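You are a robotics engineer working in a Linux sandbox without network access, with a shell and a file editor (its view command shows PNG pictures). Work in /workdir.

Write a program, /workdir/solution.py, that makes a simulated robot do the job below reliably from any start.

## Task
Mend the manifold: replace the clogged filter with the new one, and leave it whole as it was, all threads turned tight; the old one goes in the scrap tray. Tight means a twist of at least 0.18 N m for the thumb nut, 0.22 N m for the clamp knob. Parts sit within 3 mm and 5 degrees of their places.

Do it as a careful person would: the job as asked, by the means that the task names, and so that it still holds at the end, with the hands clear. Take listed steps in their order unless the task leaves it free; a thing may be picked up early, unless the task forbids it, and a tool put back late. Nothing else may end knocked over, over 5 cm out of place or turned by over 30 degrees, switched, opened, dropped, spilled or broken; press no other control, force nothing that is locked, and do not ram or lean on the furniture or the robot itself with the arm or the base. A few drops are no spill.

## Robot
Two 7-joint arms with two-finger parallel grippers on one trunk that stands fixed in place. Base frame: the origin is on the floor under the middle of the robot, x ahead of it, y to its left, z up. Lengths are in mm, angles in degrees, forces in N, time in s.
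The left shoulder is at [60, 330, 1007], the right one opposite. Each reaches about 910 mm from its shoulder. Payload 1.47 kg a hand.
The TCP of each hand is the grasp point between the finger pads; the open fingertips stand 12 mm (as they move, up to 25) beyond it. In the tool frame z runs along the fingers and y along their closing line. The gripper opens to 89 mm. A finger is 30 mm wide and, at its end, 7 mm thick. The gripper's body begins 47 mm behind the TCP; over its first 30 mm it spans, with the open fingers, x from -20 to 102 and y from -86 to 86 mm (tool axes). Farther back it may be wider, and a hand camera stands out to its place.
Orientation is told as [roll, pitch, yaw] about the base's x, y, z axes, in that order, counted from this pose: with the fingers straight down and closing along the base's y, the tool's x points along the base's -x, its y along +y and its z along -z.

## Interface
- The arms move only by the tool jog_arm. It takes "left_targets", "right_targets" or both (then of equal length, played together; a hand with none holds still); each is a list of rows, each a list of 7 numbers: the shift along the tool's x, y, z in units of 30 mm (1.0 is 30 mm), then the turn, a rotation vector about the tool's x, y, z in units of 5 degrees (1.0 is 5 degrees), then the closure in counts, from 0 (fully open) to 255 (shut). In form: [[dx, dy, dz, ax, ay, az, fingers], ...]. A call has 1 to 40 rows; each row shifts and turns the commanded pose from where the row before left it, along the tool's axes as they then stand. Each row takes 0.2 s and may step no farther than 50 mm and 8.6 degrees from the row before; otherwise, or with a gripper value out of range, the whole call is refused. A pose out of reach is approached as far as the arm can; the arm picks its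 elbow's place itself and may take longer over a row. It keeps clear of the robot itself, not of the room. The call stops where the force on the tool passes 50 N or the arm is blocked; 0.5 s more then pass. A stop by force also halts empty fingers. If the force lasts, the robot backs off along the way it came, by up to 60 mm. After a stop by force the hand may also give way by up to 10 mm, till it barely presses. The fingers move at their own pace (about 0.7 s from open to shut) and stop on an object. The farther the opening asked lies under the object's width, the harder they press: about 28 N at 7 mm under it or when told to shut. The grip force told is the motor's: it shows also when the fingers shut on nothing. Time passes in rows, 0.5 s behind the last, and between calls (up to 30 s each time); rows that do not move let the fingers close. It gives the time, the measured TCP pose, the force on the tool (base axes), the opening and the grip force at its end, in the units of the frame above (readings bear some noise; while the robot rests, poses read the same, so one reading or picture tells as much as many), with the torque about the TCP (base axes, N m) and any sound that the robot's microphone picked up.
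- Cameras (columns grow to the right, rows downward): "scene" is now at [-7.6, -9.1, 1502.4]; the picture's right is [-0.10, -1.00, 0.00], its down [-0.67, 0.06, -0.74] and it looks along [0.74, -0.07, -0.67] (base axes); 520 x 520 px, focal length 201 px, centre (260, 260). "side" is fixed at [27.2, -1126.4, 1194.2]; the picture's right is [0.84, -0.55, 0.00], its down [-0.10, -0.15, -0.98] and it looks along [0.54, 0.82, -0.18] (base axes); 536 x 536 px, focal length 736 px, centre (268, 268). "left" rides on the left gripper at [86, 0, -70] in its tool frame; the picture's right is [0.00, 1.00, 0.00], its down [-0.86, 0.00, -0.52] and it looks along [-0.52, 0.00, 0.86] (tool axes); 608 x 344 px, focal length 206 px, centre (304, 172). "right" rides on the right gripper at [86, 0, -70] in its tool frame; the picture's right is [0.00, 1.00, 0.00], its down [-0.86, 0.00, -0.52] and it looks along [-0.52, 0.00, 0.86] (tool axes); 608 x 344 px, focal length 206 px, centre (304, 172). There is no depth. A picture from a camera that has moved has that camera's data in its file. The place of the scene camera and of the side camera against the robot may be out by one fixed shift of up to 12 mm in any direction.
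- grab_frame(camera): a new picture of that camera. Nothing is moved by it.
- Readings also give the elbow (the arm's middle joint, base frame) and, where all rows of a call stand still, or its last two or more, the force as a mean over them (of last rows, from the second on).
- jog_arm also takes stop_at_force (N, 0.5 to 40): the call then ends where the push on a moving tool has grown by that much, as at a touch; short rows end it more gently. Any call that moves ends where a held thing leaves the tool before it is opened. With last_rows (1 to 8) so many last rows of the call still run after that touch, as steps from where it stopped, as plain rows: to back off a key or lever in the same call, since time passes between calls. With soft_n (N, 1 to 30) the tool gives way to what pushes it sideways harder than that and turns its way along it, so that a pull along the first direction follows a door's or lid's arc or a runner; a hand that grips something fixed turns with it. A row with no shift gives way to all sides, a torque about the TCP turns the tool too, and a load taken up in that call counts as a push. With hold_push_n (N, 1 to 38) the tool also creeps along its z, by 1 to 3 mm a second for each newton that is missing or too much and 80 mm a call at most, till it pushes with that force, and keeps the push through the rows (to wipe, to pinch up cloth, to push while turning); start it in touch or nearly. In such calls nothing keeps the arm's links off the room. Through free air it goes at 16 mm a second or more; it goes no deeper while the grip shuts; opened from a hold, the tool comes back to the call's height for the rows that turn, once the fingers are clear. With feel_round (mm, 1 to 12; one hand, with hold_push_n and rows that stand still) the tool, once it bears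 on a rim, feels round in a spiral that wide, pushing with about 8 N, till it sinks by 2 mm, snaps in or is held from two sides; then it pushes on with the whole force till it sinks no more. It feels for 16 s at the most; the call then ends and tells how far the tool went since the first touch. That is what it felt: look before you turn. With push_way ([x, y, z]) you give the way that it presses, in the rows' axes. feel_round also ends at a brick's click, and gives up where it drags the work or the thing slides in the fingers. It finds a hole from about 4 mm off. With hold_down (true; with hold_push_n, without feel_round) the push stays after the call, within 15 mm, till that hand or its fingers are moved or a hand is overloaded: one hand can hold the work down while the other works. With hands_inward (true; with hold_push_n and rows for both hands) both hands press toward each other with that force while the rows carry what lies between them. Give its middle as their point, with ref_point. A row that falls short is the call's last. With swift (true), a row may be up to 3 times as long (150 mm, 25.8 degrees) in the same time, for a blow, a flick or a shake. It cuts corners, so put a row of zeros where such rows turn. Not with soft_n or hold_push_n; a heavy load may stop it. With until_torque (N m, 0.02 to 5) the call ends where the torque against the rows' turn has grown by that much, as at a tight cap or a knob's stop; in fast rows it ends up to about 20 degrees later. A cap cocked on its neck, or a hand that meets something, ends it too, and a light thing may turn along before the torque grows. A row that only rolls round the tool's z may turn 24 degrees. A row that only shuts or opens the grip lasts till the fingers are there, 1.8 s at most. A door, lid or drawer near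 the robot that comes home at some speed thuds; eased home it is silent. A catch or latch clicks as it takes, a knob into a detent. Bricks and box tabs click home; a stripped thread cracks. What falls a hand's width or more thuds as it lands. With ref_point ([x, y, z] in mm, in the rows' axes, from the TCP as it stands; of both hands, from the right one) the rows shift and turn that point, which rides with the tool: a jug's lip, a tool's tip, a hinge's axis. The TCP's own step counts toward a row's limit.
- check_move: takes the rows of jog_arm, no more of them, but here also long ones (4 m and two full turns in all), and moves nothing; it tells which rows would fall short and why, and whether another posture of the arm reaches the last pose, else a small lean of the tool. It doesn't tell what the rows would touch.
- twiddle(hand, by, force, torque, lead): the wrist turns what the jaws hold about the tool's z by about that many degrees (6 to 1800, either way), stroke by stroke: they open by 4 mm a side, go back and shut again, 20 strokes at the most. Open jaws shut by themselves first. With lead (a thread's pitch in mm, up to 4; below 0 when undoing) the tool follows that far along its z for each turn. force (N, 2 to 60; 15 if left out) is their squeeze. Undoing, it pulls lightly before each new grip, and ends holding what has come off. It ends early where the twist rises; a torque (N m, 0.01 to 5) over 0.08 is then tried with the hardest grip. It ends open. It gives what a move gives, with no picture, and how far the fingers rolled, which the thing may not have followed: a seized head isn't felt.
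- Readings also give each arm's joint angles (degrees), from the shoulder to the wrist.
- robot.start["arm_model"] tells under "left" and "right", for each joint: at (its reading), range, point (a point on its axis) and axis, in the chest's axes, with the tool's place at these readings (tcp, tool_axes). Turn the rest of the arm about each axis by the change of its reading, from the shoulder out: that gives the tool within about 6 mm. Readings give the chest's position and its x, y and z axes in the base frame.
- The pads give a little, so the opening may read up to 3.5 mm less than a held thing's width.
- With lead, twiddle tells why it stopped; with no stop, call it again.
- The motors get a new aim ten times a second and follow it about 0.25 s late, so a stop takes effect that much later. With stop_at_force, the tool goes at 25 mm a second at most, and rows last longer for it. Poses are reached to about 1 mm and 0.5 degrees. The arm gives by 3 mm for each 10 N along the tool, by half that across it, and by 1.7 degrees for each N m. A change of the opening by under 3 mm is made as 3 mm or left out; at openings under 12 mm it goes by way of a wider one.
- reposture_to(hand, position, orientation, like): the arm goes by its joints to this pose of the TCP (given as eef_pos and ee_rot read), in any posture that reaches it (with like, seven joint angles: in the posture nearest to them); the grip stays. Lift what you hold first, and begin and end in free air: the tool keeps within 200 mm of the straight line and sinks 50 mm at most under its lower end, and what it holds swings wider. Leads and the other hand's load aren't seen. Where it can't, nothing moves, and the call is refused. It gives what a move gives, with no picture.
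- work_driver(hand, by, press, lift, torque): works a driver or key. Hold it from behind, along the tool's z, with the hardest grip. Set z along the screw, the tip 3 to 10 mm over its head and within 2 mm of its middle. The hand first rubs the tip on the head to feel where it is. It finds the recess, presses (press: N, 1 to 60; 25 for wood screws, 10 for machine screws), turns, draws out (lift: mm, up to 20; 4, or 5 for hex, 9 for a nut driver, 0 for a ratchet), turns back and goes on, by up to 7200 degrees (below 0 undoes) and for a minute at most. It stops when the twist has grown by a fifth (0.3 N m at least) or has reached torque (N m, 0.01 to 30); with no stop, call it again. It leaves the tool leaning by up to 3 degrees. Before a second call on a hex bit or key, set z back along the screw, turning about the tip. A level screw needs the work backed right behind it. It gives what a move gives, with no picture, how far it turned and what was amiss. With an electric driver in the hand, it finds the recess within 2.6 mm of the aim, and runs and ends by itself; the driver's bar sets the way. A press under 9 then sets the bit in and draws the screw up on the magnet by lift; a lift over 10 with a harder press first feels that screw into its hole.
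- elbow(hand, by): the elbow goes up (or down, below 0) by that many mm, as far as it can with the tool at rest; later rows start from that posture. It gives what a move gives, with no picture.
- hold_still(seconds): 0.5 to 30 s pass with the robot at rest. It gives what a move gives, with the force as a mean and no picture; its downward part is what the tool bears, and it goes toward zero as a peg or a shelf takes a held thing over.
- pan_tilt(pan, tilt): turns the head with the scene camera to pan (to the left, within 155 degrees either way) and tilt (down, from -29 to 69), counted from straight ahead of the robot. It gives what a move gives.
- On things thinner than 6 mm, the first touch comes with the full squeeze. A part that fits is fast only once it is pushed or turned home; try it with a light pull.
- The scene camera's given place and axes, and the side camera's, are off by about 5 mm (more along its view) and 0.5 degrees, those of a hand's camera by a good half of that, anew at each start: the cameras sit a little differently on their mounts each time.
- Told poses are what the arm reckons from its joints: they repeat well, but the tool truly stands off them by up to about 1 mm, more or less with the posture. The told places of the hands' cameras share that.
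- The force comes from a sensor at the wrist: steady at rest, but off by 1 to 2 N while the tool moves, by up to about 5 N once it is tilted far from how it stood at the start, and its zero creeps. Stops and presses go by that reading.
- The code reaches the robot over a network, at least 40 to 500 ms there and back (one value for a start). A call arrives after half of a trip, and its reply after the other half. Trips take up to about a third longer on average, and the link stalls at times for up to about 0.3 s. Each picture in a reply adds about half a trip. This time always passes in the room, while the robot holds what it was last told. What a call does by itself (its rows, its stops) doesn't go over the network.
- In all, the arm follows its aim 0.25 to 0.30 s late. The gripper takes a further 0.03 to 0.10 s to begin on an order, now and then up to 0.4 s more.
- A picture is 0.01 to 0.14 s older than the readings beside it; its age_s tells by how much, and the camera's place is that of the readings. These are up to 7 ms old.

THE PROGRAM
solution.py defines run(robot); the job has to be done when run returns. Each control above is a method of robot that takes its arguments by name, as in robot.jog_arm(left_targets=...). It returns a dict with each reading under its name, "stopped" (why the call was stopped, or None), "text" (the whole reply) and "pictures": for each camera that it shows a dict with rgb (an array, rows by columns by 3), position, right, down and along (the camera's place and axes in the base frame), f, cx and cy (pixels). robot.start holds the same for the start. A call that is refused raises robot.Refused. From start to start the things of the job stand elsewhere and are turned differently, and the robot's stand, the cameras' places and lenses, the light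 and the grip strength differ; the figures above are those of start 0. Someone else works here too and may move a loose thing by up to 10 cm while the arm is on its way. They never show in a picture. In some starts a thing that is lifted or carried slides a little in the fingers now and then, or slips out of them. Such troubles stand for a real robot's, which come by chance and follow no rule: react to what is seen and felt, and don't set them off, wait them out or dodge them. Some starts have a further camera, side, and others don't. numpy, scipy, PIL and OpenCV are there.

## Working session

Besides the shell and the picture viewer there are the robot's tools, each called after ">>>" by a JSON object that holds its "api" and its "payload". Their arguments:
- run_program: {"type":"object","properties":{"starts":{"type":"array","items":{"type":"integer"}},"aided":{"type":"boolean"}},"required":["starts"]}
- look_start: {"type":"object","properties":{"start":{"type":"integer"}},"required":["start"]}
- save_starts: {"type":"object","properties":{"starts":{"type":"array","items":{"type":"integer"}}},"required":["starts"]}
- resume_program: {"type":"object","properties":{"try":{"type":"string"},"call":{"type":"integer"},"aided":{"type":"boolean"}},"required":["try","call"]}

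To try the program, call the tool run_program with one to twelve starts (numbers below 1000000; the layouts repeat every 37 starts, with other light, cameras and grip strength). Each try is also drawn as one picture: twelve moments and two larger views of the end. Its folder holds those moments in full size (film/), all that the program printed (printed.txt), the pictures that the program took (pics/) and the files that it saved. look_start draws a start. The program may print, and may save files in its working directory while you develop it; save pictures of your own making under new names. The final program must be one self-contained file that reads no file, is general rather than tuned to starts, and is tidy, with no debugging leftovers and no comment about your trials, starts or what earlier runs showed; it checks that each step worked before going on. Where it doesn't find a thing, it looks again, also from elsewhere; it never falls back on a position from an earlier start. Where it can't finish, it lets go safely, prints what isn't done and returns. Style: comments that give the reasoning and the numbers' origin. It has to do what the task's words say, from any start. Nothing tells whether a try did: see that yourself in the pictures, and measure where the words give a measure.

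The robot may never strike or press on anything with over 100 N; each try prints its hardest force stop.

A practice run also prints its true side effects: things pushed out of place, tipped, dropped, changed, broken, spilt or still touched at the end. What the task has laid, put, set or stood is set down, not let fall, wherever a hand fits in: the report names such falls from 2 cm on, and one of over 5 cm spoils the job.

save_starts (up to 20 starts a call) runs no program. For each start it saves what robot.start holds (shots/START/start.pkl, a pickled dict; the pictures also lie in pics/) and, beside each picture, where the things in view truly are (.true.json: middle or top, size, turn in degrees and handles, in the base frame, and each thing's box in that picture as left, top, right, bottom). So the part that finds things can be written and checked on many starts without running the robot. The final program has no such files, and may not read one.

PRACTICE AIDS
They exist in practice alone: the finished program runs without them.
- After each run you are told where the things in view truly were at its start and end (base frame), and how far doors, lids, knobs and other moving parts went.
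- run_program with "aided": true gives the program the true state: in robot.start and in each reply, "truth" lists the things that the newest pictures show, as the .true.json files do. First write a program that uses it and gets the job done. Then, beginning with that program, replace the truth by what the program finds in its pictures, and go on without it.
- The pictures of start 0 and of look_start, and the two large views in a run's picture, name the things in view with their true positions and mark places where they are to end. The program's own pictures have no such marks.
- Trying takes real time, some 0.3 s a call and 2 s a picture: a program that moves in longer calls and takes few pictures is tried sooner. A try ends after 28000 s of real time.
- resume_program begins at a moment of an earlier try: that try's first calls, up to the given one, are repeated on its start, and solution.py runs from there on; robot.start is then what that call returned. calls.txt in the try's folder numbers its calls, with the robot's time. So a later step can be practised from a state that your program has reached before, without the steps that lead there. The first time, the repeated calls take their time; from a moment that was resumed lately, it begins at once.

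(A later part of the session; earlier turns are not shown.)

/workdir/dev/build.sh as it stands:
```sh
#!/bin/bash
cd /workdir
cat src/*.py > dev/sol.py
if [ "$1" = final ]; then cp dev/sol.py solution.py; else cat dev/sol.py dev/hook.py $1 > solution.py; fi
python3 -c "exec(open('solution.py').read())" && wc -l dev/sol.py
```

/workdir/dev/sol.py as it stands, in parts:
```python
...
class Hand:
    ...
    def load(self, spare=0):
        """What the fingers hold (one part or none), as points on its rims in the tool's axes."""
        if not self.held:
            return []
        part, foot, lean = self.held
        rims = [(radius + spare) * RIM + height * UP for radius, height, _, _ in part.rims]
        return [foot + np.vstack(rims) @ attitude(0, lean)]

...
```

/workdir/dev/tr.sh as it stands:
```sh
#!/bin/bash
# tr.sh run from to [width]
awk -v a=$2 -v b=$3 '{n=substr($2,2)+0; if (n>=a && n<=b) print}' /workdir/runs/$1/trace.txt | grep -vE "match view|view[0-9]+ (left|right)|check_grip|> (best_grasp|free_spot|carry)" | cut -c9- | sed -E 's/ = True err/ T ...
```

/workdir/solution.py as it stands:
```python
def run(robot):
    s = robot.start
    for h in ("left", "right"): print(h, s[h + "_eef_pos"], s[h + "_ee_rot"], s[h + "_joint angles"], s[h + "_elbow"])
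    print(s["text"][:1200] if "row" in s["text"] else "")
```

```bash
cd /workdir; awk '{n=substr($2,2)+0; if (n>=540 && n<=662) print}' runs/058_start56/trace.txt | grep -vE "match view|view[0-9]+ (left|right)|check_grip" | awk '{$1=$1};1' | cut -c1-190 | sed -E 's/J \[.*//' | head -150
```

```text
913.9 #540 go(right,([563.15 -254.50 806.97],-171.46,0),pace=5,touch=15) = True err [0.35 0.30 -0.47] z 806.5 yaw -171 F [-0.20 -0.20 -0.70] M 0.000 w 26.0 g 22.5
913.9 #541 TRUTH thumb nut [563.0, -255.0, 785.0] tilt 180
913.9 #541 < lift = right
913.9 #541 < pick = right
913.9 #541 > put_on_post(right)
913.9 #541 > carry(right,([689.59 -148.82 937.20],-28.95,0.00))
918.7 #542 go(right,([566.68 -251.26 807.20],-28.95,0.00),pace=18) = True err [-0.28 -0.04 -0.50] z 806.7 yaw -29 F [0.00 0.00 -0.50] M 0.000 w 26.0 g 22.8
920.7 #543 go(right,([566.68 -251.26 932.20],-28.95,0.00),pace=35) = True err [0.72 -0.34 -0.10] z 932.1 yaw -29 F [0.00 -0.20 -0.50] M -0.010 w 26.0 g 22.5
922.8 #544 go(right,([689.59 -148.82 937.20],-28.95,0.00),pace=35) = True err [0.01 0.32 -0.30] z 936.9 yaw -29 F [-0.10 -0.40 -0.20] M -0.010 w 26.0 g 22.2
922.8 #544 > thread_on(right,-28.95)
922.8 #545 TRUTH thumb nut [690.0, -150.0, 915.0] tilt 180
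924.1 #546 go(right,([689.59 -148.82 925.20],-28.95,0.00)) = True err [0.31 0.22 -0.10] z 925.1 yaw -29 F [-0.10 -0.10 -0.50] M -0.010 w 26.0 g 23.1
934.5 #548 go(right,([689.59 -148.82 881.20],-28.95,0.00),pace=1.00,touch=5,bound=True) = True err [0.31 0.32 0.60] z 881.8 yaw -29 F [-0.10 -0.40 -0.30] M 0.000 w 26.0 g 22.1
934.5 #548 > screw_tight(right,thumb nut)
937.8 #549 roll(right,-270.00,-1.75,23.90,until_torque=0.10) = True err [0.31 0.02 1.25] z 880.7 yaw -299 F [-0.40 -0.50 2.50] M -0.010 w 26.0 g 22.9
942.3 #551 roll(right,270.00) = True err [-0.19 0.12 1.15] z 880.6 yaw -29 F [-0.20 -0.10 -0.10] M -0.010 w 38.1 g 0.1
943.4 #552 go(right,([689.81 -148.94 886.13],-28.95,0)) = True err [0.39 -0.26 0.27] z 886.4 yaw -29 F [0.10 -0.50 -0.20] M 0.000 w 38.1 g 0.1
945.0 #553 grip(right,thumb nut,([689.81 -148.94 859.28],[0.00 0.00 1.00])) = True err [0.29 -0.16 0.27] z 886.4 yaw -29 F [0.10 -0.40 -0.10] M 0.000 w 26.0 g 26.8
948.3 #554 roll(right,-270.00,-1.75,23.90,until_torque=0.10) = True err [0.49 0.34 1.82] z 886.2 yaw -299 F [-0.30 0.00 2.10] M 0.000 w 26.0 g 27.9
948.3 #554 > comes_up(right,-0.20)
949.4 #555 go(right,([689.81 -148.94 890.20],-298.95,0),bound=True) = True err [0.29 0.34 0.70] z 890.9 yaw -299 F [0.10 -0.40 -0.50] M 0.000 w 26.0 g 27.2
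949.4 #555 < comes_up = True
949.4 #555 < screw_tight = False
950.4 #556 go(right,([689.81 -148.94 892.70],-298.95,0),bound=True) = True err [0.19 0.44 1.30] z 894.0 yaw -299 F [-0.10 -0.30 -0.80] M -0.010 w 26.0 g 27.6
950.4 #557 TRUTH thumb nut [690.0, -150.0, 867.0] tilt 180
958.4 #558 go(right,([690.00 -149.05 890.66],-28.95,0.00)) = True err [-0.10 0.45 -0.46] z 890.2 yaw -29 F [0.10 -0.60 -0.60] M 0.000 w 26.0 g 27.0
959.9 #559 go(right,([690.00 -149.05 887.56],-28.95,0.00),pace=1.00,touch=5,bound=True) = True err [-0.10 0.35 -0.26] z 887.3 yaw -29 F [0.00 -0.60 -0.40] M 0.000 w 26.0 g 28.3
959.9 #559 > screw_tight(right,thumb nut)
963.2 #560 roll(right,-270.00,-1.75,23.90,until_torque=0.10) = True err [-0.20 -0.25 0.19] z 886.0 yaw -299 F [-0.30 -0.30 -0.10] M -0.010 w 26.0 g 27.5
967.6 #562 roll(right,270.00) = True err [-0.10 0.05 0.69] z 886.5 yaw -29 F [0.10 -0.40 -0.20] M 0.000 w 37.5 g 0.1
968.7 #563 go(right,([689.81 -148.94 886.13],-28.95,0)) = True err [0.09 -0.16 0.17] z 886.3 yaw -29 F [0.20 -0.30 -0.20] M 0.000 w 37.5 g 0.0
970.3 #564 grip(right,thumb nut,([689.81 -148.94 859.28],[0.00 0.00 1.00])) = True err [0.09 -0.16 0.27] z 886.4 yaw -29 F [0.00 -0.30 -0.10] M -0.010 w 26.0 g 27.6
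973.6 #565 roll(right,-270.00,-1.75,23.90,until_torque=0.10) = True err [-0.41 -0.56 1.72] z 886.1 yaw -299 F [0.00 -0.40 2.60] M 0.010 w 26.0 g 27.2
973.6 #565 > comes_up(right,-0.20)
974.7 #566 go(right,([689.81 -148.94 890.10],-298.95,0),bound=True) = True err [-0.81 -0.26 0.50] z 890.6 yaw -299 F [0.50 -0.10 -1.00] M 0.000 w 26.0 g 27.5
974.7 #566 < comes_up = True
974.7 #566 < screw_tight = False
975.8 #567 go(right,([689.81 -148.94 892.60],-298.95,0),bound=True) = True err [-0.51 -0.26 1.10] z 893.7 yaw -299 F [0.00 -0.10 -0.80] M -0.010 w 26.0 g 27.9
975.8 #568 TRUTH new filter [690.0, -150.0, 818.0] tilt 0
975.8 #568 TRUTH thumb nut [689.0, -150.0, 867.0] tilt 180
983.7 #569 go(right,([690.81 -149.06 889.46],-28.95,0.00)) = True err [-1.21 0.16 0.44] z 889.9 yaw -29 F [-0.10 -0.50 -0.60] M 0.000 w 26.0 g 27.7
985.2 #570 go(right,([690.81 -149.06 887.22],-28.95,0.00),pace=1.00,touch=5,bound=True) = True err [-1.21 0.16 0.38] z 887.6 yaw -29 F [0.10 -0.20 -0.50] M 0.000 w 26.0 g 27.7
985.2 #570 > screw_tight(right,thumb nut)
988.4 #571 roll(right,-270.00,-1.75,23.90,until_torque=0.10) = True err [-1.01 -0.14 0.63] z 886.1 yaw -299 F [-0.10 -0.20 -0.30] M 0.000 w 26.0 g 27.3
992.8 #573 roll(right,270.00) = True err [-0.31 0.26 0.63] z 886.1 yaw -29 F [-0.10 -0.40 -0.20] M 0.000 w 37.5 g 0.0
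993.9 #574 go(right,([689.81 -148.94 886.13],-28.95,0)) = True err [-0.41 0.14 0.97] z 887.1 yaw -29 F [0.00 -0.30 -0.10] M -0.010 w 37.5 g 0.1
995.5 #575 grip(right,thumb nut,([689.81 -148.94 859.28],[0.00 0.00 1.00])) = True err [-0.31 0.14 0.97] z 887.1 yaw -29 F [0.00 -0.30 0.10] M 0.000 w 26.0 g 27.0
998.8 #576 roll(right,-270.00,-1.75,23.90,until_torque=0.10) = True err [-0.41 -0.06 2.52] z 886.9 yaw -299 F [-0.10 -1.00 2.40] M -0.010 w 26.0 g 28.2
998.8 #576 > comes_up(right,-0.10)
999.9 #577 go(right,([689.81 -148.94 890.90],-298.95,0),bound=True) = True err [-0.61 -0.16 0.40] z 891.3 yaw -299 F [0.10 -0.70 -0.80] M -0.010 w 26.0 g 27.2
999.9 #577 < comes_up = True
999.9 #577 < screw_tight = False
1000.9 #578 go(right,([689.81 -148.94 893.40],-298.95,0),bound=True) = True err [-0.61 -0.06 1.20] z 894.6 yaw -299 F [0.10 -0.60 -0.60] M -0.010 w 26.0 g 27.6
1008.8 #579 go(right,([689.88 -148.07 884.73],-28.95,0.00)) = True err [-0.08 -0.63 2.07] z 886.8 yaw -29 F [0.70 -0.30 4.70] M 0.020 w 26.0 g 27.5
1010.4 #580 go(right,([689.88 -148.07 881.85],-28.95,0.00),pace=1.00,touch=5,bound=True) = False err [0.00 0.00 0.00] z 886.8 yaw -29 F [0.10 -0.20 1.10] M 0.000 w 26.0 g 27.4
1010.4 #580 > screw_tight(right,thumb nut)
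1013.6 #581 roll(right,-270.00,-1.75,23.90,until_torque=0.10) = True err [0.30 -0.70 1.65] z 886.7 yaw -299 F [-0.60 -1.90 2.80] M 0.000 w 26.0 g 27.2
1018.0 #583 roll(right,270.00) = True err [-0.10 0.40 0.25] z 885.3 yaw -29 F [0.20 -0.60 -0.20] M 0.000 w 37.5 g 0.1
1019.1 #584 go(right,([689.81 -148.94 886.13],-28.80,0)) = True err [0.29 0.44 0.47] z 886.6 yaw -29 F [0.00 -0.50 0.00] M 0.000 w 37.5 g 0.1
1020.7 #585 grip(right,thumb nut,([689.81 -148.94 859.28],[0.00 0.00 1.00])) = True err [0.29 0.44 0.37] z 886.5 yaw -29 F [0.10 -0.20 -0.10] M 0.000 w 26.0 g 27.2
1024.0 #586 roll(right,-270.00,-1.75,23.90,until_torque=0.10) = True err [0.59 0.14 1.92] z 886.3 yaw -299 F [-0.80 -0.70 2.20] M 0.000 w 26.0 g 27.0
1024.0 #586 > comes_up(right,0.00)
1025.0 #587 go(right,([689.81 -148.94 890.30],-298.80,0),bound=True) = True err [0.39 0.14 0.70] z 891.0 yaw -299 F [0.00 -0.30 -0.50] M 0.000 w 26.0 g 27.5
1025.0 #587 < comes_up = True
1025.0 #587 < screw_tight = False
1026.1 #588 go(right,([689.81 -148.94 892.80],-298.80,0),bound=True) = True err [0.19 0.14 0.80] z 893.6 yaw -299 F [0.30 -0.10 -0.70] M -0.010 w 26.0 g 27.1
1033.8 #589 go(right,([689.45 -148.27 888.70],-28.95,0.00)) = True err [0.95 -0.93 1.80] z 890.5 yaw -29 F [-0.20 -0.40 -0.40] M 0.000 w 26.0 g 26.8
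1036.5 #590 go(right,([689.45 -148.27 881.25],-28.95,0.00),pace=1.00,touch=5,bound=True) = False err [0.00 0.00 0.00] z 886.5 yaw -29 F [-0.10 -0.20 0.50] M -0.010 w 26.0 g 27.3
1036.5 #590 > screw_tight(right,thumb nut)
1039.8 #591 roll(right,-270.00,-1.75,23.90,until_torque=0.10) = True err [0.20 0.10 1.45] z 886.2 yaw -299 F [0.00 -0.30 2.50] M -0.010 w 26.0 g 27.4
1044.1 #593 roll(right,270.00) = True err [0.70 0.60 0.35] z 885.1 yaw -29 F [0.10 -0.40 0.10] M 0.000 w 37.5 g 0.2
1045.2 #594 go(right,([689.81 -148.94 886.13],-28.70,0)) = True err [0.49 -0.06 0.57] z 886.7 yaw -29 F [0.20 -0.10 0.10] M -0.010 w 37.5 g 0.1
1046.8 #595 grip(right,thumb nut,([689.81 -148.94 859.28],[0.00 0.00 1.00])) = True err [0.49 -0.06 0.27] z 886.4 yaw -29 F [0.10 -0.40 -0.10] M 0.000 w 26.0 g 27.1
1050.1 #596 roll(right,-270.00,-1.75,23.90,until_torque=0.10) = True err [0.29 -0.36 1.92] z 886.3 yaw -299 F [0.20 -0.40 2.20] M 0.010 w 26.0 g 27.7
1050.1 #596 > comes_up(right,0.10)
1051.2 #597 go(right,([689.81 -148.94 890.30],-298.70,0),bound=True) = True err [0.09 0.54 0.50] z 890.8 yaw -299 F [0.20 -0.10 -0.70] M -0.010 w 26.0 g 27.5
1051.2 #597 < comes_up = True
1051.2 #597 < screw_tight = False
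1052.2 #598 go(right,([689.81 -148.94 892.80],-298.70,0),bound=True) = True err [0.29 0.64 0.80] z 893.6 yaw -299 F [-0.40 -0.60 -0.60] M -0.010 w 26.0 g 27.2
1059.9 #599 go(right,([689.48 -149.20 888.90],-28.95,0.00)) = True err [0.62 1.00 1.10] z 890.0 yaw -29 F [0.20 -0.20 -0.20] M -0.010 w 26.0 g 27.7
1062.7 #600 go(right,([689.48 -149.20 881.15],-28.95,0.00),pace=1.00,touch=5,bound=True) = False err [0.00 0.00 0.00] z 886.4 yaw -29 F [0.20 -0.40 0.30] M 0.000 w 26.0 g 28.3
1062.7 #600 > screw_tight(right,thumb nut)
1066.0 #601 roll(right,-270.00,-1.75,23.90,until_torque=0.10) = True err [-0.20 0.00 1.55] z 886.2 yaw -299 F [-0.20 -0.10 2.70] M 0.010 w 26.0 g 27.3
1070.3 #603 roll(right,270.00) = True err [0.40 0.80 0.15] z 884.8 yaw -29 F [-0.10 -0.40 0.20] M 0.000 w 37.5 g 0.1
1071.4 #604 go(right,([689.81 -148.94 886.13],-29.10,0)) = True err [0.19 0.04 0.27] z 886.4 yaw -29 F [0.10 -0.20 0.10] M 0.000 w 37.5 g 0.0
1073.2 #605 grip(right,thumb nut,([689.81 -148.94 859.28],[0.00 0.00 1.00])) = True err [0.09 -0.16 0.47] z 886.6 yaw -29 F [0.40 -0.40 0.20] M -0.010 w 26.0 g 27.6
1076.5 #606 roll(right,-270.00,-1.75,23.90,until_torque=0.10) = True err [-0.31 0.44 1.72] z 886.1 yaw -299 F [-0.20 -1.10 2.90] M 0.010 w 26.0 g 27.2
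1076.5 #606 > comes_up(right,0.10)
1077.8 #607 go(right,([689.81 -148.94 890.10],-299.10,0),bound=True) = True err [-0.21 0.64 0.70] z 890.8 yaw -299 F [0.30 -0.20 -0.20] M 0.000 w 25.7 g 28.3
1077.8 #607 < comes_up = True
1077.8 #607 < screw_tight = False
1078.8 #608 go(right,([689.81 -148.94 892.60],-299.10,0),bound=True) = True err [-0.21 0.34 0.20] z 892.8 yaw -299 F [0.00 0.00 -0.50] M -0.010 w 25.7 g 27.0
1086.5 #609 go(right,([689.58 -149.73 889.10],-28.95,0.00)) = True err [0.42 0.63 0.60] z 889.7 yaw -29 F [0.10 -0.40 -0.40] M 0.000 w 25.7 g 27.3
1089.0 #610 go(right,([689.58 -149.73 881.35],-28.95,0.00),pace=1.00,touch=5,bound=True) = False err [0.00 0.00 0.00] z 886.6 yaw -29 F [0.00 -0.30 0.70] M 0.000 w 25.7 g 27.4
1089.0 #610 > screw_tight(right,thumb nut)
1092.3 #611 roll(right,-270.00,-1.75,23.90,until_torque=0.10) = True err [-0.40 0.10 1.35] z 886.2 yaw -299 F [-0.60 -0.90 2.80] M 0.010 w 25.7 g 27.1
1096.6 #613 roll(right,270.00) = True err [0.50 -0.20 0.55] z 885.4 yaw -29 F [-0.10 -0.30 -0.10] M 0.000 w 37.5 g 0.1
1097.7 #614 go(right,([689.81 -148.94 886.13],-28.70,0)) = True err [0.59 0.04 0.67] z 886.8 yaw -29 F [-0.20 -0.60 -0.10] M 0.000 w 37.5 g 0.0
1099.6 #615 grip(right,thumb nut,([689.81 -148.94 859.28],[0.00 0.00 1.00])) = True err [0.49 0.04 0.57] z 886.7 yaw -29 F [-0.20 -0.70 -0.20] M 0.000 w 25.7 g 27.6
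1102.8 #616 roll(right,-270.00,-1.75,23.90,until_torque=0.10) = True err [0.09 0.44 2.02] z 886.4 yaw -299 F [-0.10 -0.30 2.90] M 0.000 w 25.7 g 27.7
1102.8 #616 > comes_up(right,-0.10)
1103.9 #617 go(right,([689.81 -148.94 890.40],-298.70,0),bound=True) = True err [-0.41 0.44 0.10] z 890.5 yaw -299 F [0.60 -0.30 -0.40] M -0.010 w 25.7 g 27.3
1103.9 #617 < comes_up = True
1103.9 #617 < screw_tight = False
1105.0 #618 go(right,([689.81 -148.94 892.90],-298.70,0),bound=True) = True err [-0.11 0.44 0.90] z 893.8 yaw -299 F [-0.10 -0.50 -0.60] M -0.010 w 25.7 g 28.2
1112.6 #619 go(right,([690.67 -149.89 889.20],-28.95,0.00)) = True err [-0.47 1.19 1.10] z 890.3 yaw -29 F [0.40 -0.30 -0.70] M -0.010 w 25.7 g 27.8
1115.1 #620 go(right,([690.67 -149.89 881.45],-28.95,0.00),pace=1.00,touch=5,bound=True) = False err [0.00 0.00 0.00] z 886.6 yaw -29 F [0.30 -0.10 0.90] M 0.000 w 25.7 g 27.5
1115.1 #620 > screw_tight(right,thumb nut)
1118.5 #621 roll(right,-270.00,-1.75,23.90,until_torque=0.10) = True err [-0.50 -0.10 1.45] z 886.3 yaw -299 F [-0.60 -0.20 3.00] M -0.010 w 25.7 g 28.2
1122.9 #623 roll(right,270.00) = True err [-0.70 -0.40 0.55] z 885.4 yaw -29 F [0.30 0.00 0.30] M 0.000 w 37.5 g 0.0
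1124.0 #624 go(right,([689.81 -148.94 886.13],-29.20,0)) = True err [-0.01 0.04 0.37] z 886.5 yaw -29 F [0.00 -0.20 0.40] M 0.000 w 37.5 g 0.1
1125.6 #625 grip(right,thumb nut,([689.81 -148.94 859.28],[0.00 0.00 1.00])) = True err [-0.01 -0.56 0.37] z 886.5 yaw -29 F [0.30 -0.20 0.30] M -0.010 w 25.7 g 27.4
1128.9 #626 roll(right,-270.00,-1.75,23.90,until_torque=0.10) = True err [-0.31 -0.86 1.82] z 886.2 yaw -299 F [-0.10 -0.70 2.50] M 0.000 w 25.7 g 27.4
1128.9 #626 > comes_up(right,0.40)
1130.0 #627 go(right,([689.81 -148.94 890.20],-299.20,0),bound=True) = True err [-0.51 -0.56 0.60] z 890.8 yaw -299 F [0.70 -0.40 -0.60] M -0.010 w 25.7 g 27.5
1130.0 #627 < comes_up = True
1130.0 #627 < screw_tight = False
1131.0 #628 go(right,([689.81 -148.94 892.70],-299.20,0),bound=True) = True err [-0.81 -0.36 0.50] z 893.2 yaw -299 F [0.30 -0.40 -0.10] M -0.010 w 25.7 g 27.6
1138.9 #630 go(right,([691.60 -149.05 894.61],-28.95,0.00)) = True err [-0.80 -0.15 1.99] z 896.6 yaw -29 F [0.20 -0.20 -0.20] M 0.000 w 25.7 g 27.4
1140.9 #631 go(right,([691.60 -149.05 886.96],-28.95,0.00),pace=1.00,touch=5,bound=True) = False err [0.00 0.00 0.00] z 895.0 yaw -29 F [0.20 -0.50 -0.20] M -0.010 w 25.7 g 26.9
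1142.0 #632 go(right,([690.60 -149.10 897.50],-28.80,0.10),bound=True) = True err [0.10 -0.80 0.10] z 897.6 yaw -29 F [0.10 -0.30 -0.10] M 0.000 w 25.7 g 27.6
1143.1 #633 go(right,([691.39 -148.25 897.50],-28.95,0.00)) = True err [0.41 -0.55 -0.00] z 897.5 yaw -29 F [-0.10 -0.50 -0.50] M 0.000 w 25.7 g 27.4
1144.9 #634 go(right,([691.39 -148.25 886.96],-28.95,0.00),pace=1.00,touch=5,bound=True) = False err [0.00 0.00 0.00] z 895.9 yaw -29 F [-0.50 -0.70 0.30] M 0.000 w 25.7 g 27.2
1146.0 #635 go(right,([691.20 -148.70 898.40],-29.30,-0.20),bound=True) = True err [0.20 -0.20 0.50] z 898.9 yaw -29 F [0.10 -0.40 -0.30] M 0.000 w 25.7 g 26.6
1147.0 #636 go(right,([690.80 -147.67 898.40],-28.95,0.00)) = True err [0.80 -0.03 0.30] z 898.7 yaw -29 F [0.10 -0.30 -0.30] M 0.000 w 25.7 g 27.0
1149.0 #637 go(right,([690.80 -147.67 886.96],-28.95,0.00),pace=1.00,touch=5,bound=True) = False err [0.00 0.00 0.00] z 896.0 yaw -29 F [-0.40 -0.70 0.20] M 0.000 w 25.7 g 27.4
1150.1 #638 go(right,([691.00 -147.90 898.50],-28.80,0.20),bound=True) = True err [0.60 0.10 0.00] z 898.5 yaw -29 F [0.10 -0.40 -0.40] M 0.000 w 25.7 g 27.7
1151.2 #639 go(right,([690.00 -147.45 898.50],-28.95,0.00)) = True err [0.40 0.65 0.10] z 898.6 yaw -29 F [0.10 -0.60 -0.50] M -0.010 w 25.7 g 27.0
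1153.3 #640 go(right,([690.00 -147.45 886.96],-28.95,0.00),pace=1.00,touch=5,bound=True) = False err [0.00 0.00 0.00] z 895.5 yaw -29 F [-0.50 -1.30 0.40] M -0.010 w 25.7 g 26.5
1154.4 #641 go(right,([690.40 -148.10 898.00],-28.80,-0.30),bound=True) = True err [0.00 1.00 0.30] z 898.3 yaw -29 F [0.40 -0.40 -0.10] M -0.010 w 25.7 g 27.2
1155.4 #642 go(right,([689.20 -147.67 898.00],-28.95,0.00)) = True err [0.20 0.47 0.00] z 898.0 yaw -29 F [0.30 -0.20 -0.30] M -0.010 w 25.7 g 27.5
1157.4 #643 go(right,([689.20 -147.67 886.96],-28.95,0.00),pace=1.00,touch=5,bound=True) = False err [0.00 0.00 0.00] z 896.6 yaw -29 F [0.80 -0.40 0.90] M 0.000 w 25.7 g 27.6
1158.5 #644 go(right,([689.50 -146.40 899.10],-29.30,0.10),bound=True) = True err [-0.30 -0.30 -0.40] z 898.7 yaw -29 F [0.50 -0.50 -0.30] M 0.000 w 25.7 g 27.9
1159.6 #645 go(right,([688.62 -148.25 899.10],-28.95,0.00)) = True err [-0.52 -0.45 -0.20] z 898.9 yaw -29 F [0.00 -0.30 -0.40] M 0.000 w 25.7 g 27.7
1163.0 #646 go(right,([688.62 -148.25 886.96],-28.95,0.00),pace=1.00,touch=5,bound=True) = True err [0.48 -0.75 0.84] z 887.8 yaw -29 F [3.50 0.00 1.20] M 0.000 w 25.7 g 26.9
1163.0 #646 > screw_tight(right,thumb nut)
1166.3 #647 roll(right,-270.00,-1.75,23.90,until_torque=0.10) = True err [0.38 -0.75 1.09] z 886.3 yaw -299 F [3.10 -0.60 0.50] M 0.000 w 25.7 g 27.4
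1170.6 #649 roll(right,270.00) = True err [-0.82 -0.35 1.29] z 886.5 yaw -29 F [0.00 -0.50 -0.10] M 0.000 w 37.5 g 0.0
1171.7 #650 go(right,([689.81 -148.94 886.13],-28.95,0)) = True err [-0.21 -0.36 0.27] z 886.4 yaw -29 F [0.00 -0.60 -0.10] M 0.000 w 37.5 g 0.1
1173.3 #651 grip(right,thumb nut,([689.81 -148.94 859.28],[0.00 0.00 1.00])) = True err [-0.31 -0.16 1.17] z 887.3 yaw -29 F [0.00 -0.20 0.00] M 0.000 w 25.7 g 27.0
1176.6 #652 roll(right,-270.00,-1.75,23.90,until_torque=0.10) = True err [-0.31 -0.06 2.62] z 887.0 yaw -299 F [0.30 0.20 2.50] M 0.000 w 25.7 g 27.6
1176.6 #652 > comes_up(right,-0.10)
1177.8 #653 go(right,([689.81 -148.94 891.00],-298.95,0),bound=True) = True err [-0.41 -0.36 0.90] z 891.9 yaw -299 F [0.40 0.00 -0.70] M -0.010 w 25.7 g 27.9
1177.8 #653 < comes_up = True
1177.8 #653 < screw_tight = False
1178.9 #654 go(right,([689.81 -148.94 893.50],-298.95,0),bound=True) = True err [-0.41 -0.36 1.70] z 895.2 yaw -299 F [0.20 -0.40 -0.20] M -0.010 w 25.7 g 27.4
1186.6 #655 go(right,([688.07 -148.87 885.39],-28.95,0.00)) = True err [1.23 -0.33 3.11] z 888.5 yaw -29 F [4.00 -0.20 -0.70] M -0.010 w 25.7 g 27.2
1188.5 #656 go(right,([688.07 -148.87 882.05],-28.95,0.00),pace=1.00,touch=5,bound=True) = True err [1.33 -0.33 5.15] z 887.2 yaw -29 F [1.40 -0.90 4.50] M 0.000 w 25.7 g 27.4
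1188.5 #656 > screw_tight(right,thumb nut)
1192.5 #657 roll(right,-270.00,-1.75,23.90,until_torque=0.10) = True err [1.33 0.27 5.10] z 885.4 yaw -299 F [1.50 -0.30 6.80] M 0.000 w 25.1 g 26.5
```

```bash
cd /workdir; grep -lE "TRUTH thumb nut .* tilt 1[678][0-9]" runs/*/trace.txt | while read f; do echo "$f: $(grep -E 'TRUTH thumb nut' $f | tail -1 | awk '{$1=$1};1')  | $(grep -E 'Stopped' $(dirname $f)/printed.txt | cut -c1-80)"; done; echo; for p in "end disc" "fiber washer" "new filter"; do grep -lE "TRUTH $p .* tilt 1[678][0-9]" runs/*/trace.txt | while read f; do echo "$f: $(grep -E "TRUTH $p" $f | tail -1 | awk '{$1=$1};1')  | $(grep -E 'Stopped' $(dirname $f)/printed.txt | cut -c1-80)"; done; done; ls runs/058_start56; ls shots/0 shots/0/pics; cat shots/0/pics/*scene*.true.json | head -c 3000
```

```text
runs/058_start56/trace.txt: 8268.3 #3560 TRUTH thumb nut [641.0, -379.0, 745.0] tilt 180  | Stopped: could not handle the thumb nut.

runs/058_start42/trace.txt: 489.2 #268 TRUTH end disc [719.0, 285.0, 743.0] tilt 180  | Stopped: the end disc is out of reach.
runs/058_start50/trace.txt: 785.1 #468 TRUTH end disc [640.0, 50.0, 851.0] tilt 180  | 
runs/058_start54/trace.txt: 255.2 #154 TRUTH fiber washer [711.0, 200.0, 742.0] tilt 180  | Stopped: the filter bowl is out of reach.
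calls.txt
film
film.png
pics
printed.txt
solution.py
trace.txt
views.pkl
shots/0:
pics
start.pkl

shots/0/pics:
000_left.json
000_left.png
000_left.true.json
000_right.json
000_right.png
000_right.true.json
000_scene.json
000_scene.png
000_scene.true.json
000_side.json
000_side.png
000_side.true.json
{"time_s": 0.0, "things": [{"name": "bowl seal", "centre": [690.0, -100.0, 782.0], "size": [54.0, 54.0, 4.0], "yaw": -90.0, "tilt": 0, "foot_top_z": [780.0, 784.0]}, {"name": "new filter", "centre": [576.0, -181.0, 770.0], "size": [28.0, 28.0, 60.0], "yaw": -146.0, "tilt": 0, "foot_top_z": [740.0, 800.0], "box": [281, 283, 288, 296]}, {"name": "filter bowl", "centre": [690.0, -100.0, 831.0], "size": [51.0, 51.0, 94.0], "yaw": -90.0, "tilt": 0, "foot_top_z": [784.0, 878.0], "box": [259, 256, 270, 275]}, {"name": "fiber washer", "centre": [690.0, -100.0, 880.0], "size": [22.0, 22.0, 4.0], "yaw": -90.0, "tilt": 0, "foot_top_z": [878.0, 882.0]}, {"name": "clamp knob", "centre": [690.0, -100.0, 894.0], "size": [38.0, 38.0, 25.0], "yaw": -90.0, "tilt": 0, "foot_top_z": [882.0, 907.0], "box": [261, 250, 269, 258]}, {"name": "scrap", "top": [745.0, 180.0, 744.0], "size": [144.0, 104.0], "yaw": -55.0}]}
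```

```bash
cd /workdir; cat dev/crop.py dev/lv.py; grep -nE "view[0-9]+ (left|right)|> (measure|pick)" runs/058_start56/trace.txt | awk '{n=substr($3,2)+0; if (n>=457 && n<=545) print}' | awk '{$1=$1};1' | cut -c1-80
```

```text
exec(open('/workdir/dev/lv.py').read())
# crop.py run part idx...
V=load(sys.argv[1]); name=sys.argv[2]; tiles=[]
for i in map(int,sys.argv[3:]):
    v=V[i]; w=mk(v)
    t=next((true(u,name) for u in V[i::-1] if true(u,name)),None)
    u,vv=w.project(np.array(t['centre'])).astype(int); u=np.clip(u,0,608); vv=np.clip(vv,0,344)
    im=cv2.copyMakeBorder(v['pic']['rgb'],80,80,80,80,cv2.BORDER_CONSTANT)
    im=cv2.resize(im[vv+80-70:vv+80+70,u+80-70:u+80+70],(350,350),interpolation=cv2.INTER_CUBIC)
    im=np.clip(im*(140/max(np.median(im),30)),0,255).astype(np.uint8)
    cv2.putText(im,str(i),(5,20),0,0.7,(255,255,0),2); tiles.append(im)
while len(tiles)%4: tiles.append(0*tiles[0])
cv2.imwrite('/workdir/dev/m.png',np.vstack([np.hstack(tiles[i:i+4]) for i in range(0,len(tiles),4)])[...,::-1])
import numpy as np, cv2, pickle, time, sys
exec(open('/workdir/dev/sol.py').read())
np.set_printoptions(precision=2,suppress=True,linewidth=170)
PARTS={p.name:p for p in (KNOB,BOWL,WASHER,NUT,DISC,OLD_FILTER,NEW_FILTER)}
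class H: load=Hand.load
def load(run): return pickle.load(open(f'/workdir/runs/{run}/views.pkl','rb'))
def mk(v,err=None):
    h=H(); h.p,h.R,h.opening,h.camera_at,h.camera_axes=v['p'],v['R'],v['opening'],v['at'],v['axes']; h.camera_error=v['err'] if err is None else err
    h.held=v['held'] and Held(PARTS[v['held'][0]],v['held'][1],v['held'][2])
    return View(v['pic'],h)
def true(v,name):
    for t in v['truth'] or []:
        if t['name']==name: return t
968: 781.4 #457 view84 right
973: 781.4 #457 > pick(thumb nut,fn)
976: 782.6 #458 > measure(right,thumb nut,180,0)
978: 785.9 #460 view85 right
987: 791.6 #464 view86 right
1001: 799.5 #469 view87 right
1006: 802.3 #471 view88 right
1030: 824.4 #485 view89 right
1037: 831.0 #489 view90 right
1046: 831.0 #489 > pick(thumb nut,fn)
1049: 833.5 #490 > measure(right,thumb nut,315,0)
1051: 834.8 #492 view91 right
1059: 839.4 #495 view92 right
1073: 847.0 #500 view93 right
1078: 849.9 #502 view94 right
1099: 869.5 #513 view95 right
1105: 875.6 #517 view96 right
1115: 880.5 #520 view97 right
1127: 885.5 #523 view98 right
1131: 889.1 #525 view99 right
1139: 889.1 #525 > pick(thumb nut,fn)
1142: 891.5 #526 > measure(right,thumb nut,180,0)
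1146: 898.0 #530 view100 right
1157: 903.9 #534 view101 right
1171: 911.3 #539 view102 right
1176: 913.9 #541 view103 right
1189: 922.8 #545 view104 right
```

```bash
cd /workdir; python3 dev/crop.py 058_start56 "thumb nut" 85 86 87 88 100 101 102 103
```

```text
(no output)
```

View /workdir/dev/m.png

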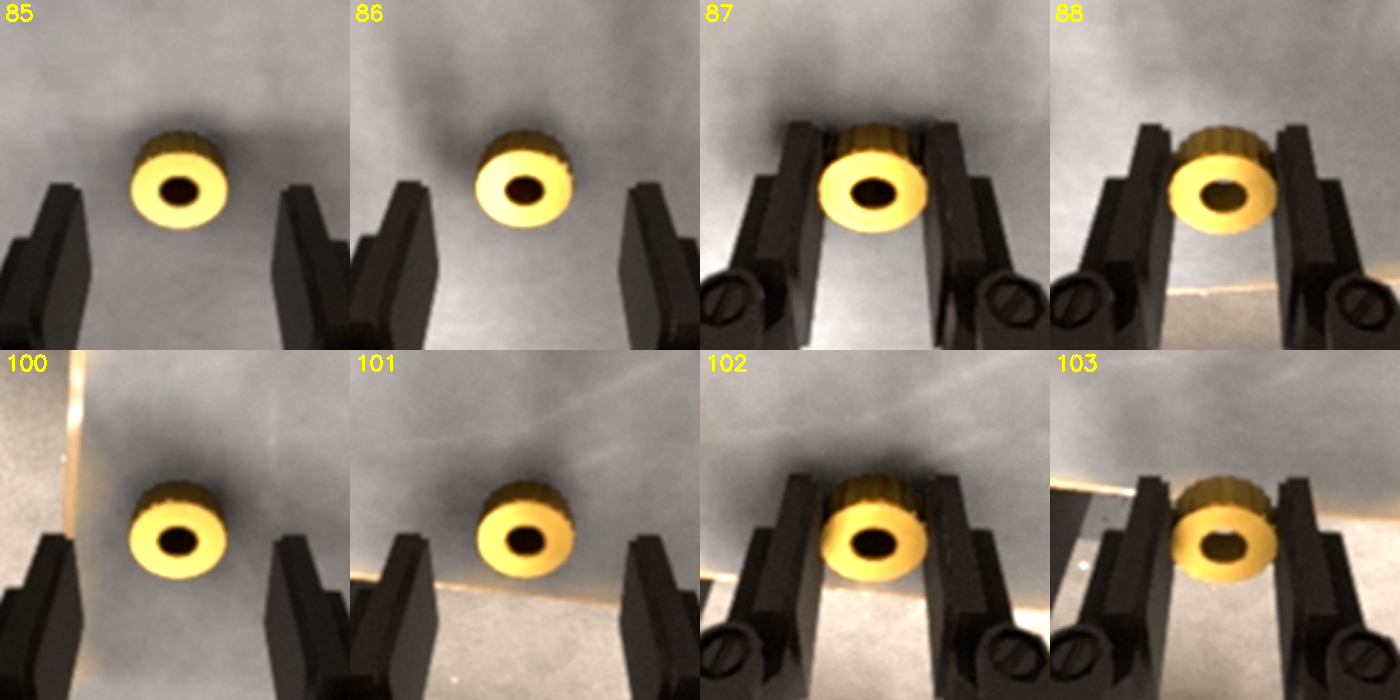

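```bash
cd /workdir; for r in 059_start58 060_start51; do echo == $r; cat runs/$r/printed.txt | cut -c1-200 | head -8; grep -E "go\(|Mishap" runs/$r/trace.txt | awk '{$1=$1};1' | sed -E 's/ = (True|False) err/ /; s/ z [0-9.]+ yaw -?[0-9]+ F .* J/ J/; s/\.[0-9][0-9]//g' | cut -c1-130 | head -40; done
```

```text
== 059_start58
left [450.2, 400.3, 1051.4] [0.2, 0.4, 179.8] [24.0, -19.1, -29.3, 119.8, -9.2, 76.8, -2.0] [22.0, 374.9, 1299.0]
right [625.1, -194.4, 939.3] [0.2, 7.8, -167.1] [24.8, 68.8, -72.6, 28.5, -113.3, -93.1, 164.6] [334.0, -258.9, 1098.0]
time_s: 312.6
left_eef_pos: [450.2, 400.3, 1051.4]
left_ee_rot: [0.2, 0.4, 179.8]
left_ft_force: [0.1, -0.2, 0.1]
left_moment: [0.0, 0.01, -0.01]
left_opening: 70.0
== 060_start51
left [610.7, 59.8, 937.6] [-0.2, 15.4, 153.0] [21.0, 62.5, 29.0, 26.3, 152.5, -78.8, -173.4] [313.2, 206.1, 1101.9]
right [449.9, -399.9, 1051.5] [0.1, 0.1, 179.9] [25.8, -19.3, -30.5, 119.6, -10.0, 77.3, -1.0] [23.0, -378.0, 1298.0]
time_s: 238.0
left_eef_pos: [610.7, 59.8, 937.6]
left_ee_rot: [-0.2, 15.4, 153.0]
left_ft_force: [-0.5, 0.1, 0.1]
left_moment: [-0.02, -0.07, -0.01]
left_opening: 57.7grep: runs/059_start58/trace.txt: No such file or directory
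grep: runs/060_start51/trace.txt: No such file or directory
```

```bash
cd /workdir; python3 - <<'E'
import pickle,numpy as np
s=pickle.load(open('shots/0/start.pkl','rb'))
for h in ('left','right'):
    m=s['arm_model'][h]
    print(h, {k:(v if k in('tcp',) else '') for k,v in m.items()} if isinstance(m,dict) else type(m))
    js=m['joints'] if 'joints' in m else None
    for j in js or []: print('  ',j)
E
cat dev/mkresume.py; grep -c "" runs/058_start58/trace.txt; dev/tr.sh 058_start58 125 200 150 | grep -vE "fit \(|TRUTH" | head -70
```

```text
left {'at': '', 'range': '', 'point': '', 'axis': '', 'slides': '', 'tcp': [379.6, 95.3, 162.9], 'tool_axes': ''}
right {'at': '', 'range': '', 'point': '', 'axis': '', 'slides': '', 'tcp': [406.5, -221.2, 90.3], 'tool_axes': ''}
"""mkresume.py run step_index [extra.py] -> solution.py that goes on from the start of that bring step; prints the call"""
import sys,re,subprocess
run,k=sys.argv[1],int(sys.argv[2])
L=open(f'/workdir/runs/{run}/trace.txt').read().split('\n')
nums=lambda s:[float(x) for x in re.findall(r'-?\d+\.\d+',s)]
cams=[nums(l.split('cam')[1]) for l in L if '< calibrate' in l]
sv=nums(next(l for l in L if '< survey' in l).split('=')[1])
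hands=[re.search(r'calibrate\((\w+)',l)[1] for l in L if '> calibrate' in l]
br=[i for i,l in enumerate(L) if '> bring' in l]; i=br[k-1]
call=int(re.search(r'#(\d+)',L[i])[1]); T={}
for l in L[:i]:
    m=re.search(r'TRUTH ([a-z ]+) (\[.*\])',l)
    if m: T[m[1]]=eval(m[2])
extra=f'''
_steps = Job.steps
def _resume_init(s, robot):
    _T["job"] = s; _T["n"] = {call}
    st = dict(robot.start); st.setdefault("chest position", [0.1, 0.1, 1006.8])
    pics = {{}}
    for c in ("left", "right"):
        r = robot.r.grab_frame(camera=c); pics[c] = r["pictures"][c]
        for q, v in r.items(): st.setdefault(q, v)
    st["pictures"] = pics; robot.start = st
    _jinit(s, robot)
    a = np.array({sv}); s.bench = b = Bench(a[:3], a[3:6], (a[6:9], a[9:12]), (a[12:15], a[15:18]))
    for n, e in zip({hands}, {cams}):
        h = next(h for h in s.hands if h.name == n); h.camera_error = np.array(e); h.take_stock()
        h.closure = float(np.clip((89.8 - h.opening) / 0.3545, 0, 255))
    s.main = next(h for h in s.hands if h.name == {hands[0]!r})
    T = {T}
    for p in (*COVERS, OLD_FILTER, NEW_FILTER):
        if p.name in T:
            c = np.array(T[p.name]); f = c - p.height / 2 * UP
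            if apart(c, b.post) < 5: b.forget(p); b.stack[p] = p.seat
            else: b.note(p, Place(np.append(f[:2], b.level if f[2] < 742.5 else b.tray[2]), UP))
Job.__init__ = _resume_init
Job.steps = lambda s: _steps(s)[{k}:]
'''
if len(sys.argv)>3: extra+=open(sys.argv[3]).read()
open('/tmp/extra.py','w').write(extra); subprocess.run(['/workdir/dev/build.sh','/tmp/extra.py']); print('call',call,L[i])
380
#126 go(right,([602.4 -406.2 805.3],-188.0,-20),touch=15) T [0.5 -0.0 -0.0] F [0.3 0.0 -0.6] w 37.4
#127 < lift = right
#127 < pick = right
#127 > park(right)
#127 < free_spot = ([569.7 -389.6 740.1],([554.3 -387.8 764.6],-186.6,62.0))
#128 go(right,([554.3 -387.8 804.6],-186.6,62.0)) T [-0.2 0.6 0.0] F [-0.1 0.5 -0.5] w 37.4
#129 > set_down(right,[569.7 -389.6 740.1])
#130 go(right,([554.3 -387.8 771.6],-186.6,62.0),touch=6) T [0.0 0.3 0.1] F [0.1 0.3 -0.1] w 37.4
#131 go(right,([554.3 -387.8 757.6],-186.6,62.0),touch=3) F [0.0 0.0 0.0] F [0.2 0.3 0.5] w 37.4
#131 > leave(right,clamp knob,([557.5 -387.8 765.3],[0.9 -0.1 -0.1]))
#133 go(right,([554.5 -387.5 804.8],-186.9,61.8)) T [-0.4 -0.1 0.0] F [0.1 0.1 -0.2] w 51.1
#133 < set_down = True
#134 < park = False
#134 > locate(clamp knob)
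#136 > examine(clamp knob,[569.8 -389.3 752.6])
#137 go(right,([554.5 -387.5 809.8],-186.9,61.8)) T [-0.4 0.3 -0.5] F [0.0 0.2 -0.2] w 69.3
#138 go(right,([548.1 -361.9 810.1],-141.6,0)) T [-0.1 -0.0 0.0] F [0.1 0.1 -0.2] w 69.3
#140 go(right,([542.4 -411.0 810.1],-231.6,0)) T [-0.2 0.0 -0.3] F [0.2 0.1 -0.2] w 69.3
#141 < examine = (0.9,([546.2 -386.5 746.4],[0.7 -0.0 0.6]))
#141 < locate = None loose middle [556.0 -387.7 754.1] axis [0.7 -0.0 0.6]
#141 > pick(clamp knob)
#141 < best_grasp = (right,165,-30,([546.2 -386.5 746.4],[0.7 -0.0 0.6]))
#143 go(right,([542.4 -411.0 825.1],-231.6,0)) T [0.3 -0.0 -0.5] F [0.1 0.1 -0.4] w 57.0
#144 ! go(right,([568.1 -387.0 825.1],-171.6,-30)) Mishap the right arm fell short of a pose
#144 ! pick(clamp knob) Mishap the right arm fell short of a pose
#144 > locate(clamp knob)
#146 > examine(clamp knob,[556.0 -387.7 754.1])
#147 go(right,([534.2 -360.3 811.6],-141.6,0)) T [0.0 0.1 0.0] F [0.1 -0.1 -0.4] w 69.3
#149 go(right,([534.2 -360.3 816.6],-141.6,0)) T [-0.0 0.1 0.5] F [0.1 0.0 -0.4] w 69.3
#150 go(right,([528.5 -409.4 816.6],-231.6,0)) T [-0.4 -0.2 0.5] F [0.2 0.1 -0.2] w 69.3
#151 go(right,([528.5 -409.4 811.6],-231.6,0)) T [-0.0 -0.1 -0.2] F [0.1 0.1 -0.2] w 69.3
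#152 < examine = (0.8,([546.2 -386.9 746.4],[0.7 -0.0 0.6]))
#152 < locate = None loose middle [555.9 -388.0 754.1] axis [0.7 -0.0 0.6]
#152 > pick(clamp knob)
#152 < best_grasp = (right,195,-30,([546.2 -386.9 746.4],[0.7 -0.0 0.6]))
#154 go(right,([528.5 -409.4 821.6],-231.6,0)) T [0.1 -0.0 0.3] F [0.3 0.0 -0.3] w 57.0
#155 ! go(right,([567.6 -391.5 821.6],-201.6,-30)) Mishap the right arm fell short of a pose
#155 ! pick(clamp knob) Mishap the right arm fell short of a pose
#155 > locate(clamp knob)
#157 > examine(clamp knob,[555.9 -388.0 754.1])
#158 go(right,([534.2 -360.6 816.6],-141.6,0)) T [0.0 0.4 0.5] F [0.3 0.1 -0.3] w 69.3
#159 go(right,([534.2 -360.6 811.6],-141.6,0)) T [0.4 0.1 0.1] F [0.2 -0.1 -0.3] w 69.3
#161 go(right,([534.2 -360.6 816.6],-141.6,0)) T [0.2 0.3 -0.4] F [0.2 0.0 -0.3] w 69.3
#162 go(right,([528.5 -409.7 816.6],-231.6,0)) T [0.0 0.1 -0.5] F [0.2 -0.1 -0.4] w 69.3
#163 go(right,([528.5 -409.7 811.6],-231.6,0)) T [0.0 0.2 0.3] F [0.2 0.0 -0.4] w 69.3
#164 < examine = (0.8,([546.2 -386.9 746.4],[0.7 -0.0 0.6]))
#164 < locate = None loose middle [556.0 -388.0 754.1] axis [0.7 -0.0 0.6]
#164 > pick(clamp knob)
#164 < best_grasp = (right,180,-10,([546.2 -386.9 746.4],[0.7 -0.0 0.6]))
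#166 go(right,([528.5 -409.7 816.6],-231.6,0)) T [-0.0 -0.4 -0.2] F [0.2 0.1 -0.5] w 57.0
#167 go(right,([562.8 -388.8 819.5],-186.6,-10)) T [-0.4 -0.2 0.4] F [0.1 0.0 -0.4] w 57.0
#168 go(right,([562.8 -388.8 778.5],-186.6,-10),touch=6) T [-0.5 0.0 0.3] F [0.4 -0.1 -0.5] w 57.0
#169 go(right,([562.8 -388.8 770.5],-186.6,-10),touch=3) T [0.3 -0.1 0.2] F [0.2 -0.1 -0.4] w 57.0
#170 grip(right,clamp knob,([546.2 -386.9 746.4],[0.7 -0.0 0.6])) T [0.3 -0.2 0.3] F [0.1 -0.2 -0.2] w 37.1
#170 > lift(right)
#172 go(right,([562.8 -388.8 810.5],-186.6,-10),touch=15) T [0.7 -0.0 0.0] F [0.2 0.0 -0.8] w 37.1
#173 < lift = right
#173 < pick = right
#173 > park(right)
#173 < free_spot = ([569.7 -389.6 740.1],([561.1 -388.6 768.0],-186.6,42.0))
#174 go(right,([561.1 -388.6 808.0],-186.6,42.0)) T [-0.4 -0.0 0.1] F [0.2 0.1 -0.5] w 37.1
#175 > set_down(right,[569.7 -389.6 740.1])
#176 go(right,([561.1 -388.6 775.0],-186.6,42.0),touch=6) T [0.6 0.1 0.8] F [0.0 0.1 -0.5] w 37.1
#177 go(right,([561.1 -388.6 761.0],-186.6,42.0),touch=3) F [0.0 0.0 0.0] F [0.3 0.1 0.1] w 37.1
#177 > leave(right,clamp knob,([570.2 -389.5 743.3],[0.0 -0.0 1.0]))
#179 go(right,([561.6 -388.5 808.2],-186.8,42.0)) T [-0.5 -1.1 -0.6] F [0.2 0.1 -0.3] w 52.1
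#179 < set_down = True
#180 < park = True
#180 > bring(fiber washer,None)
#180 > take_off(fiber washer)
```

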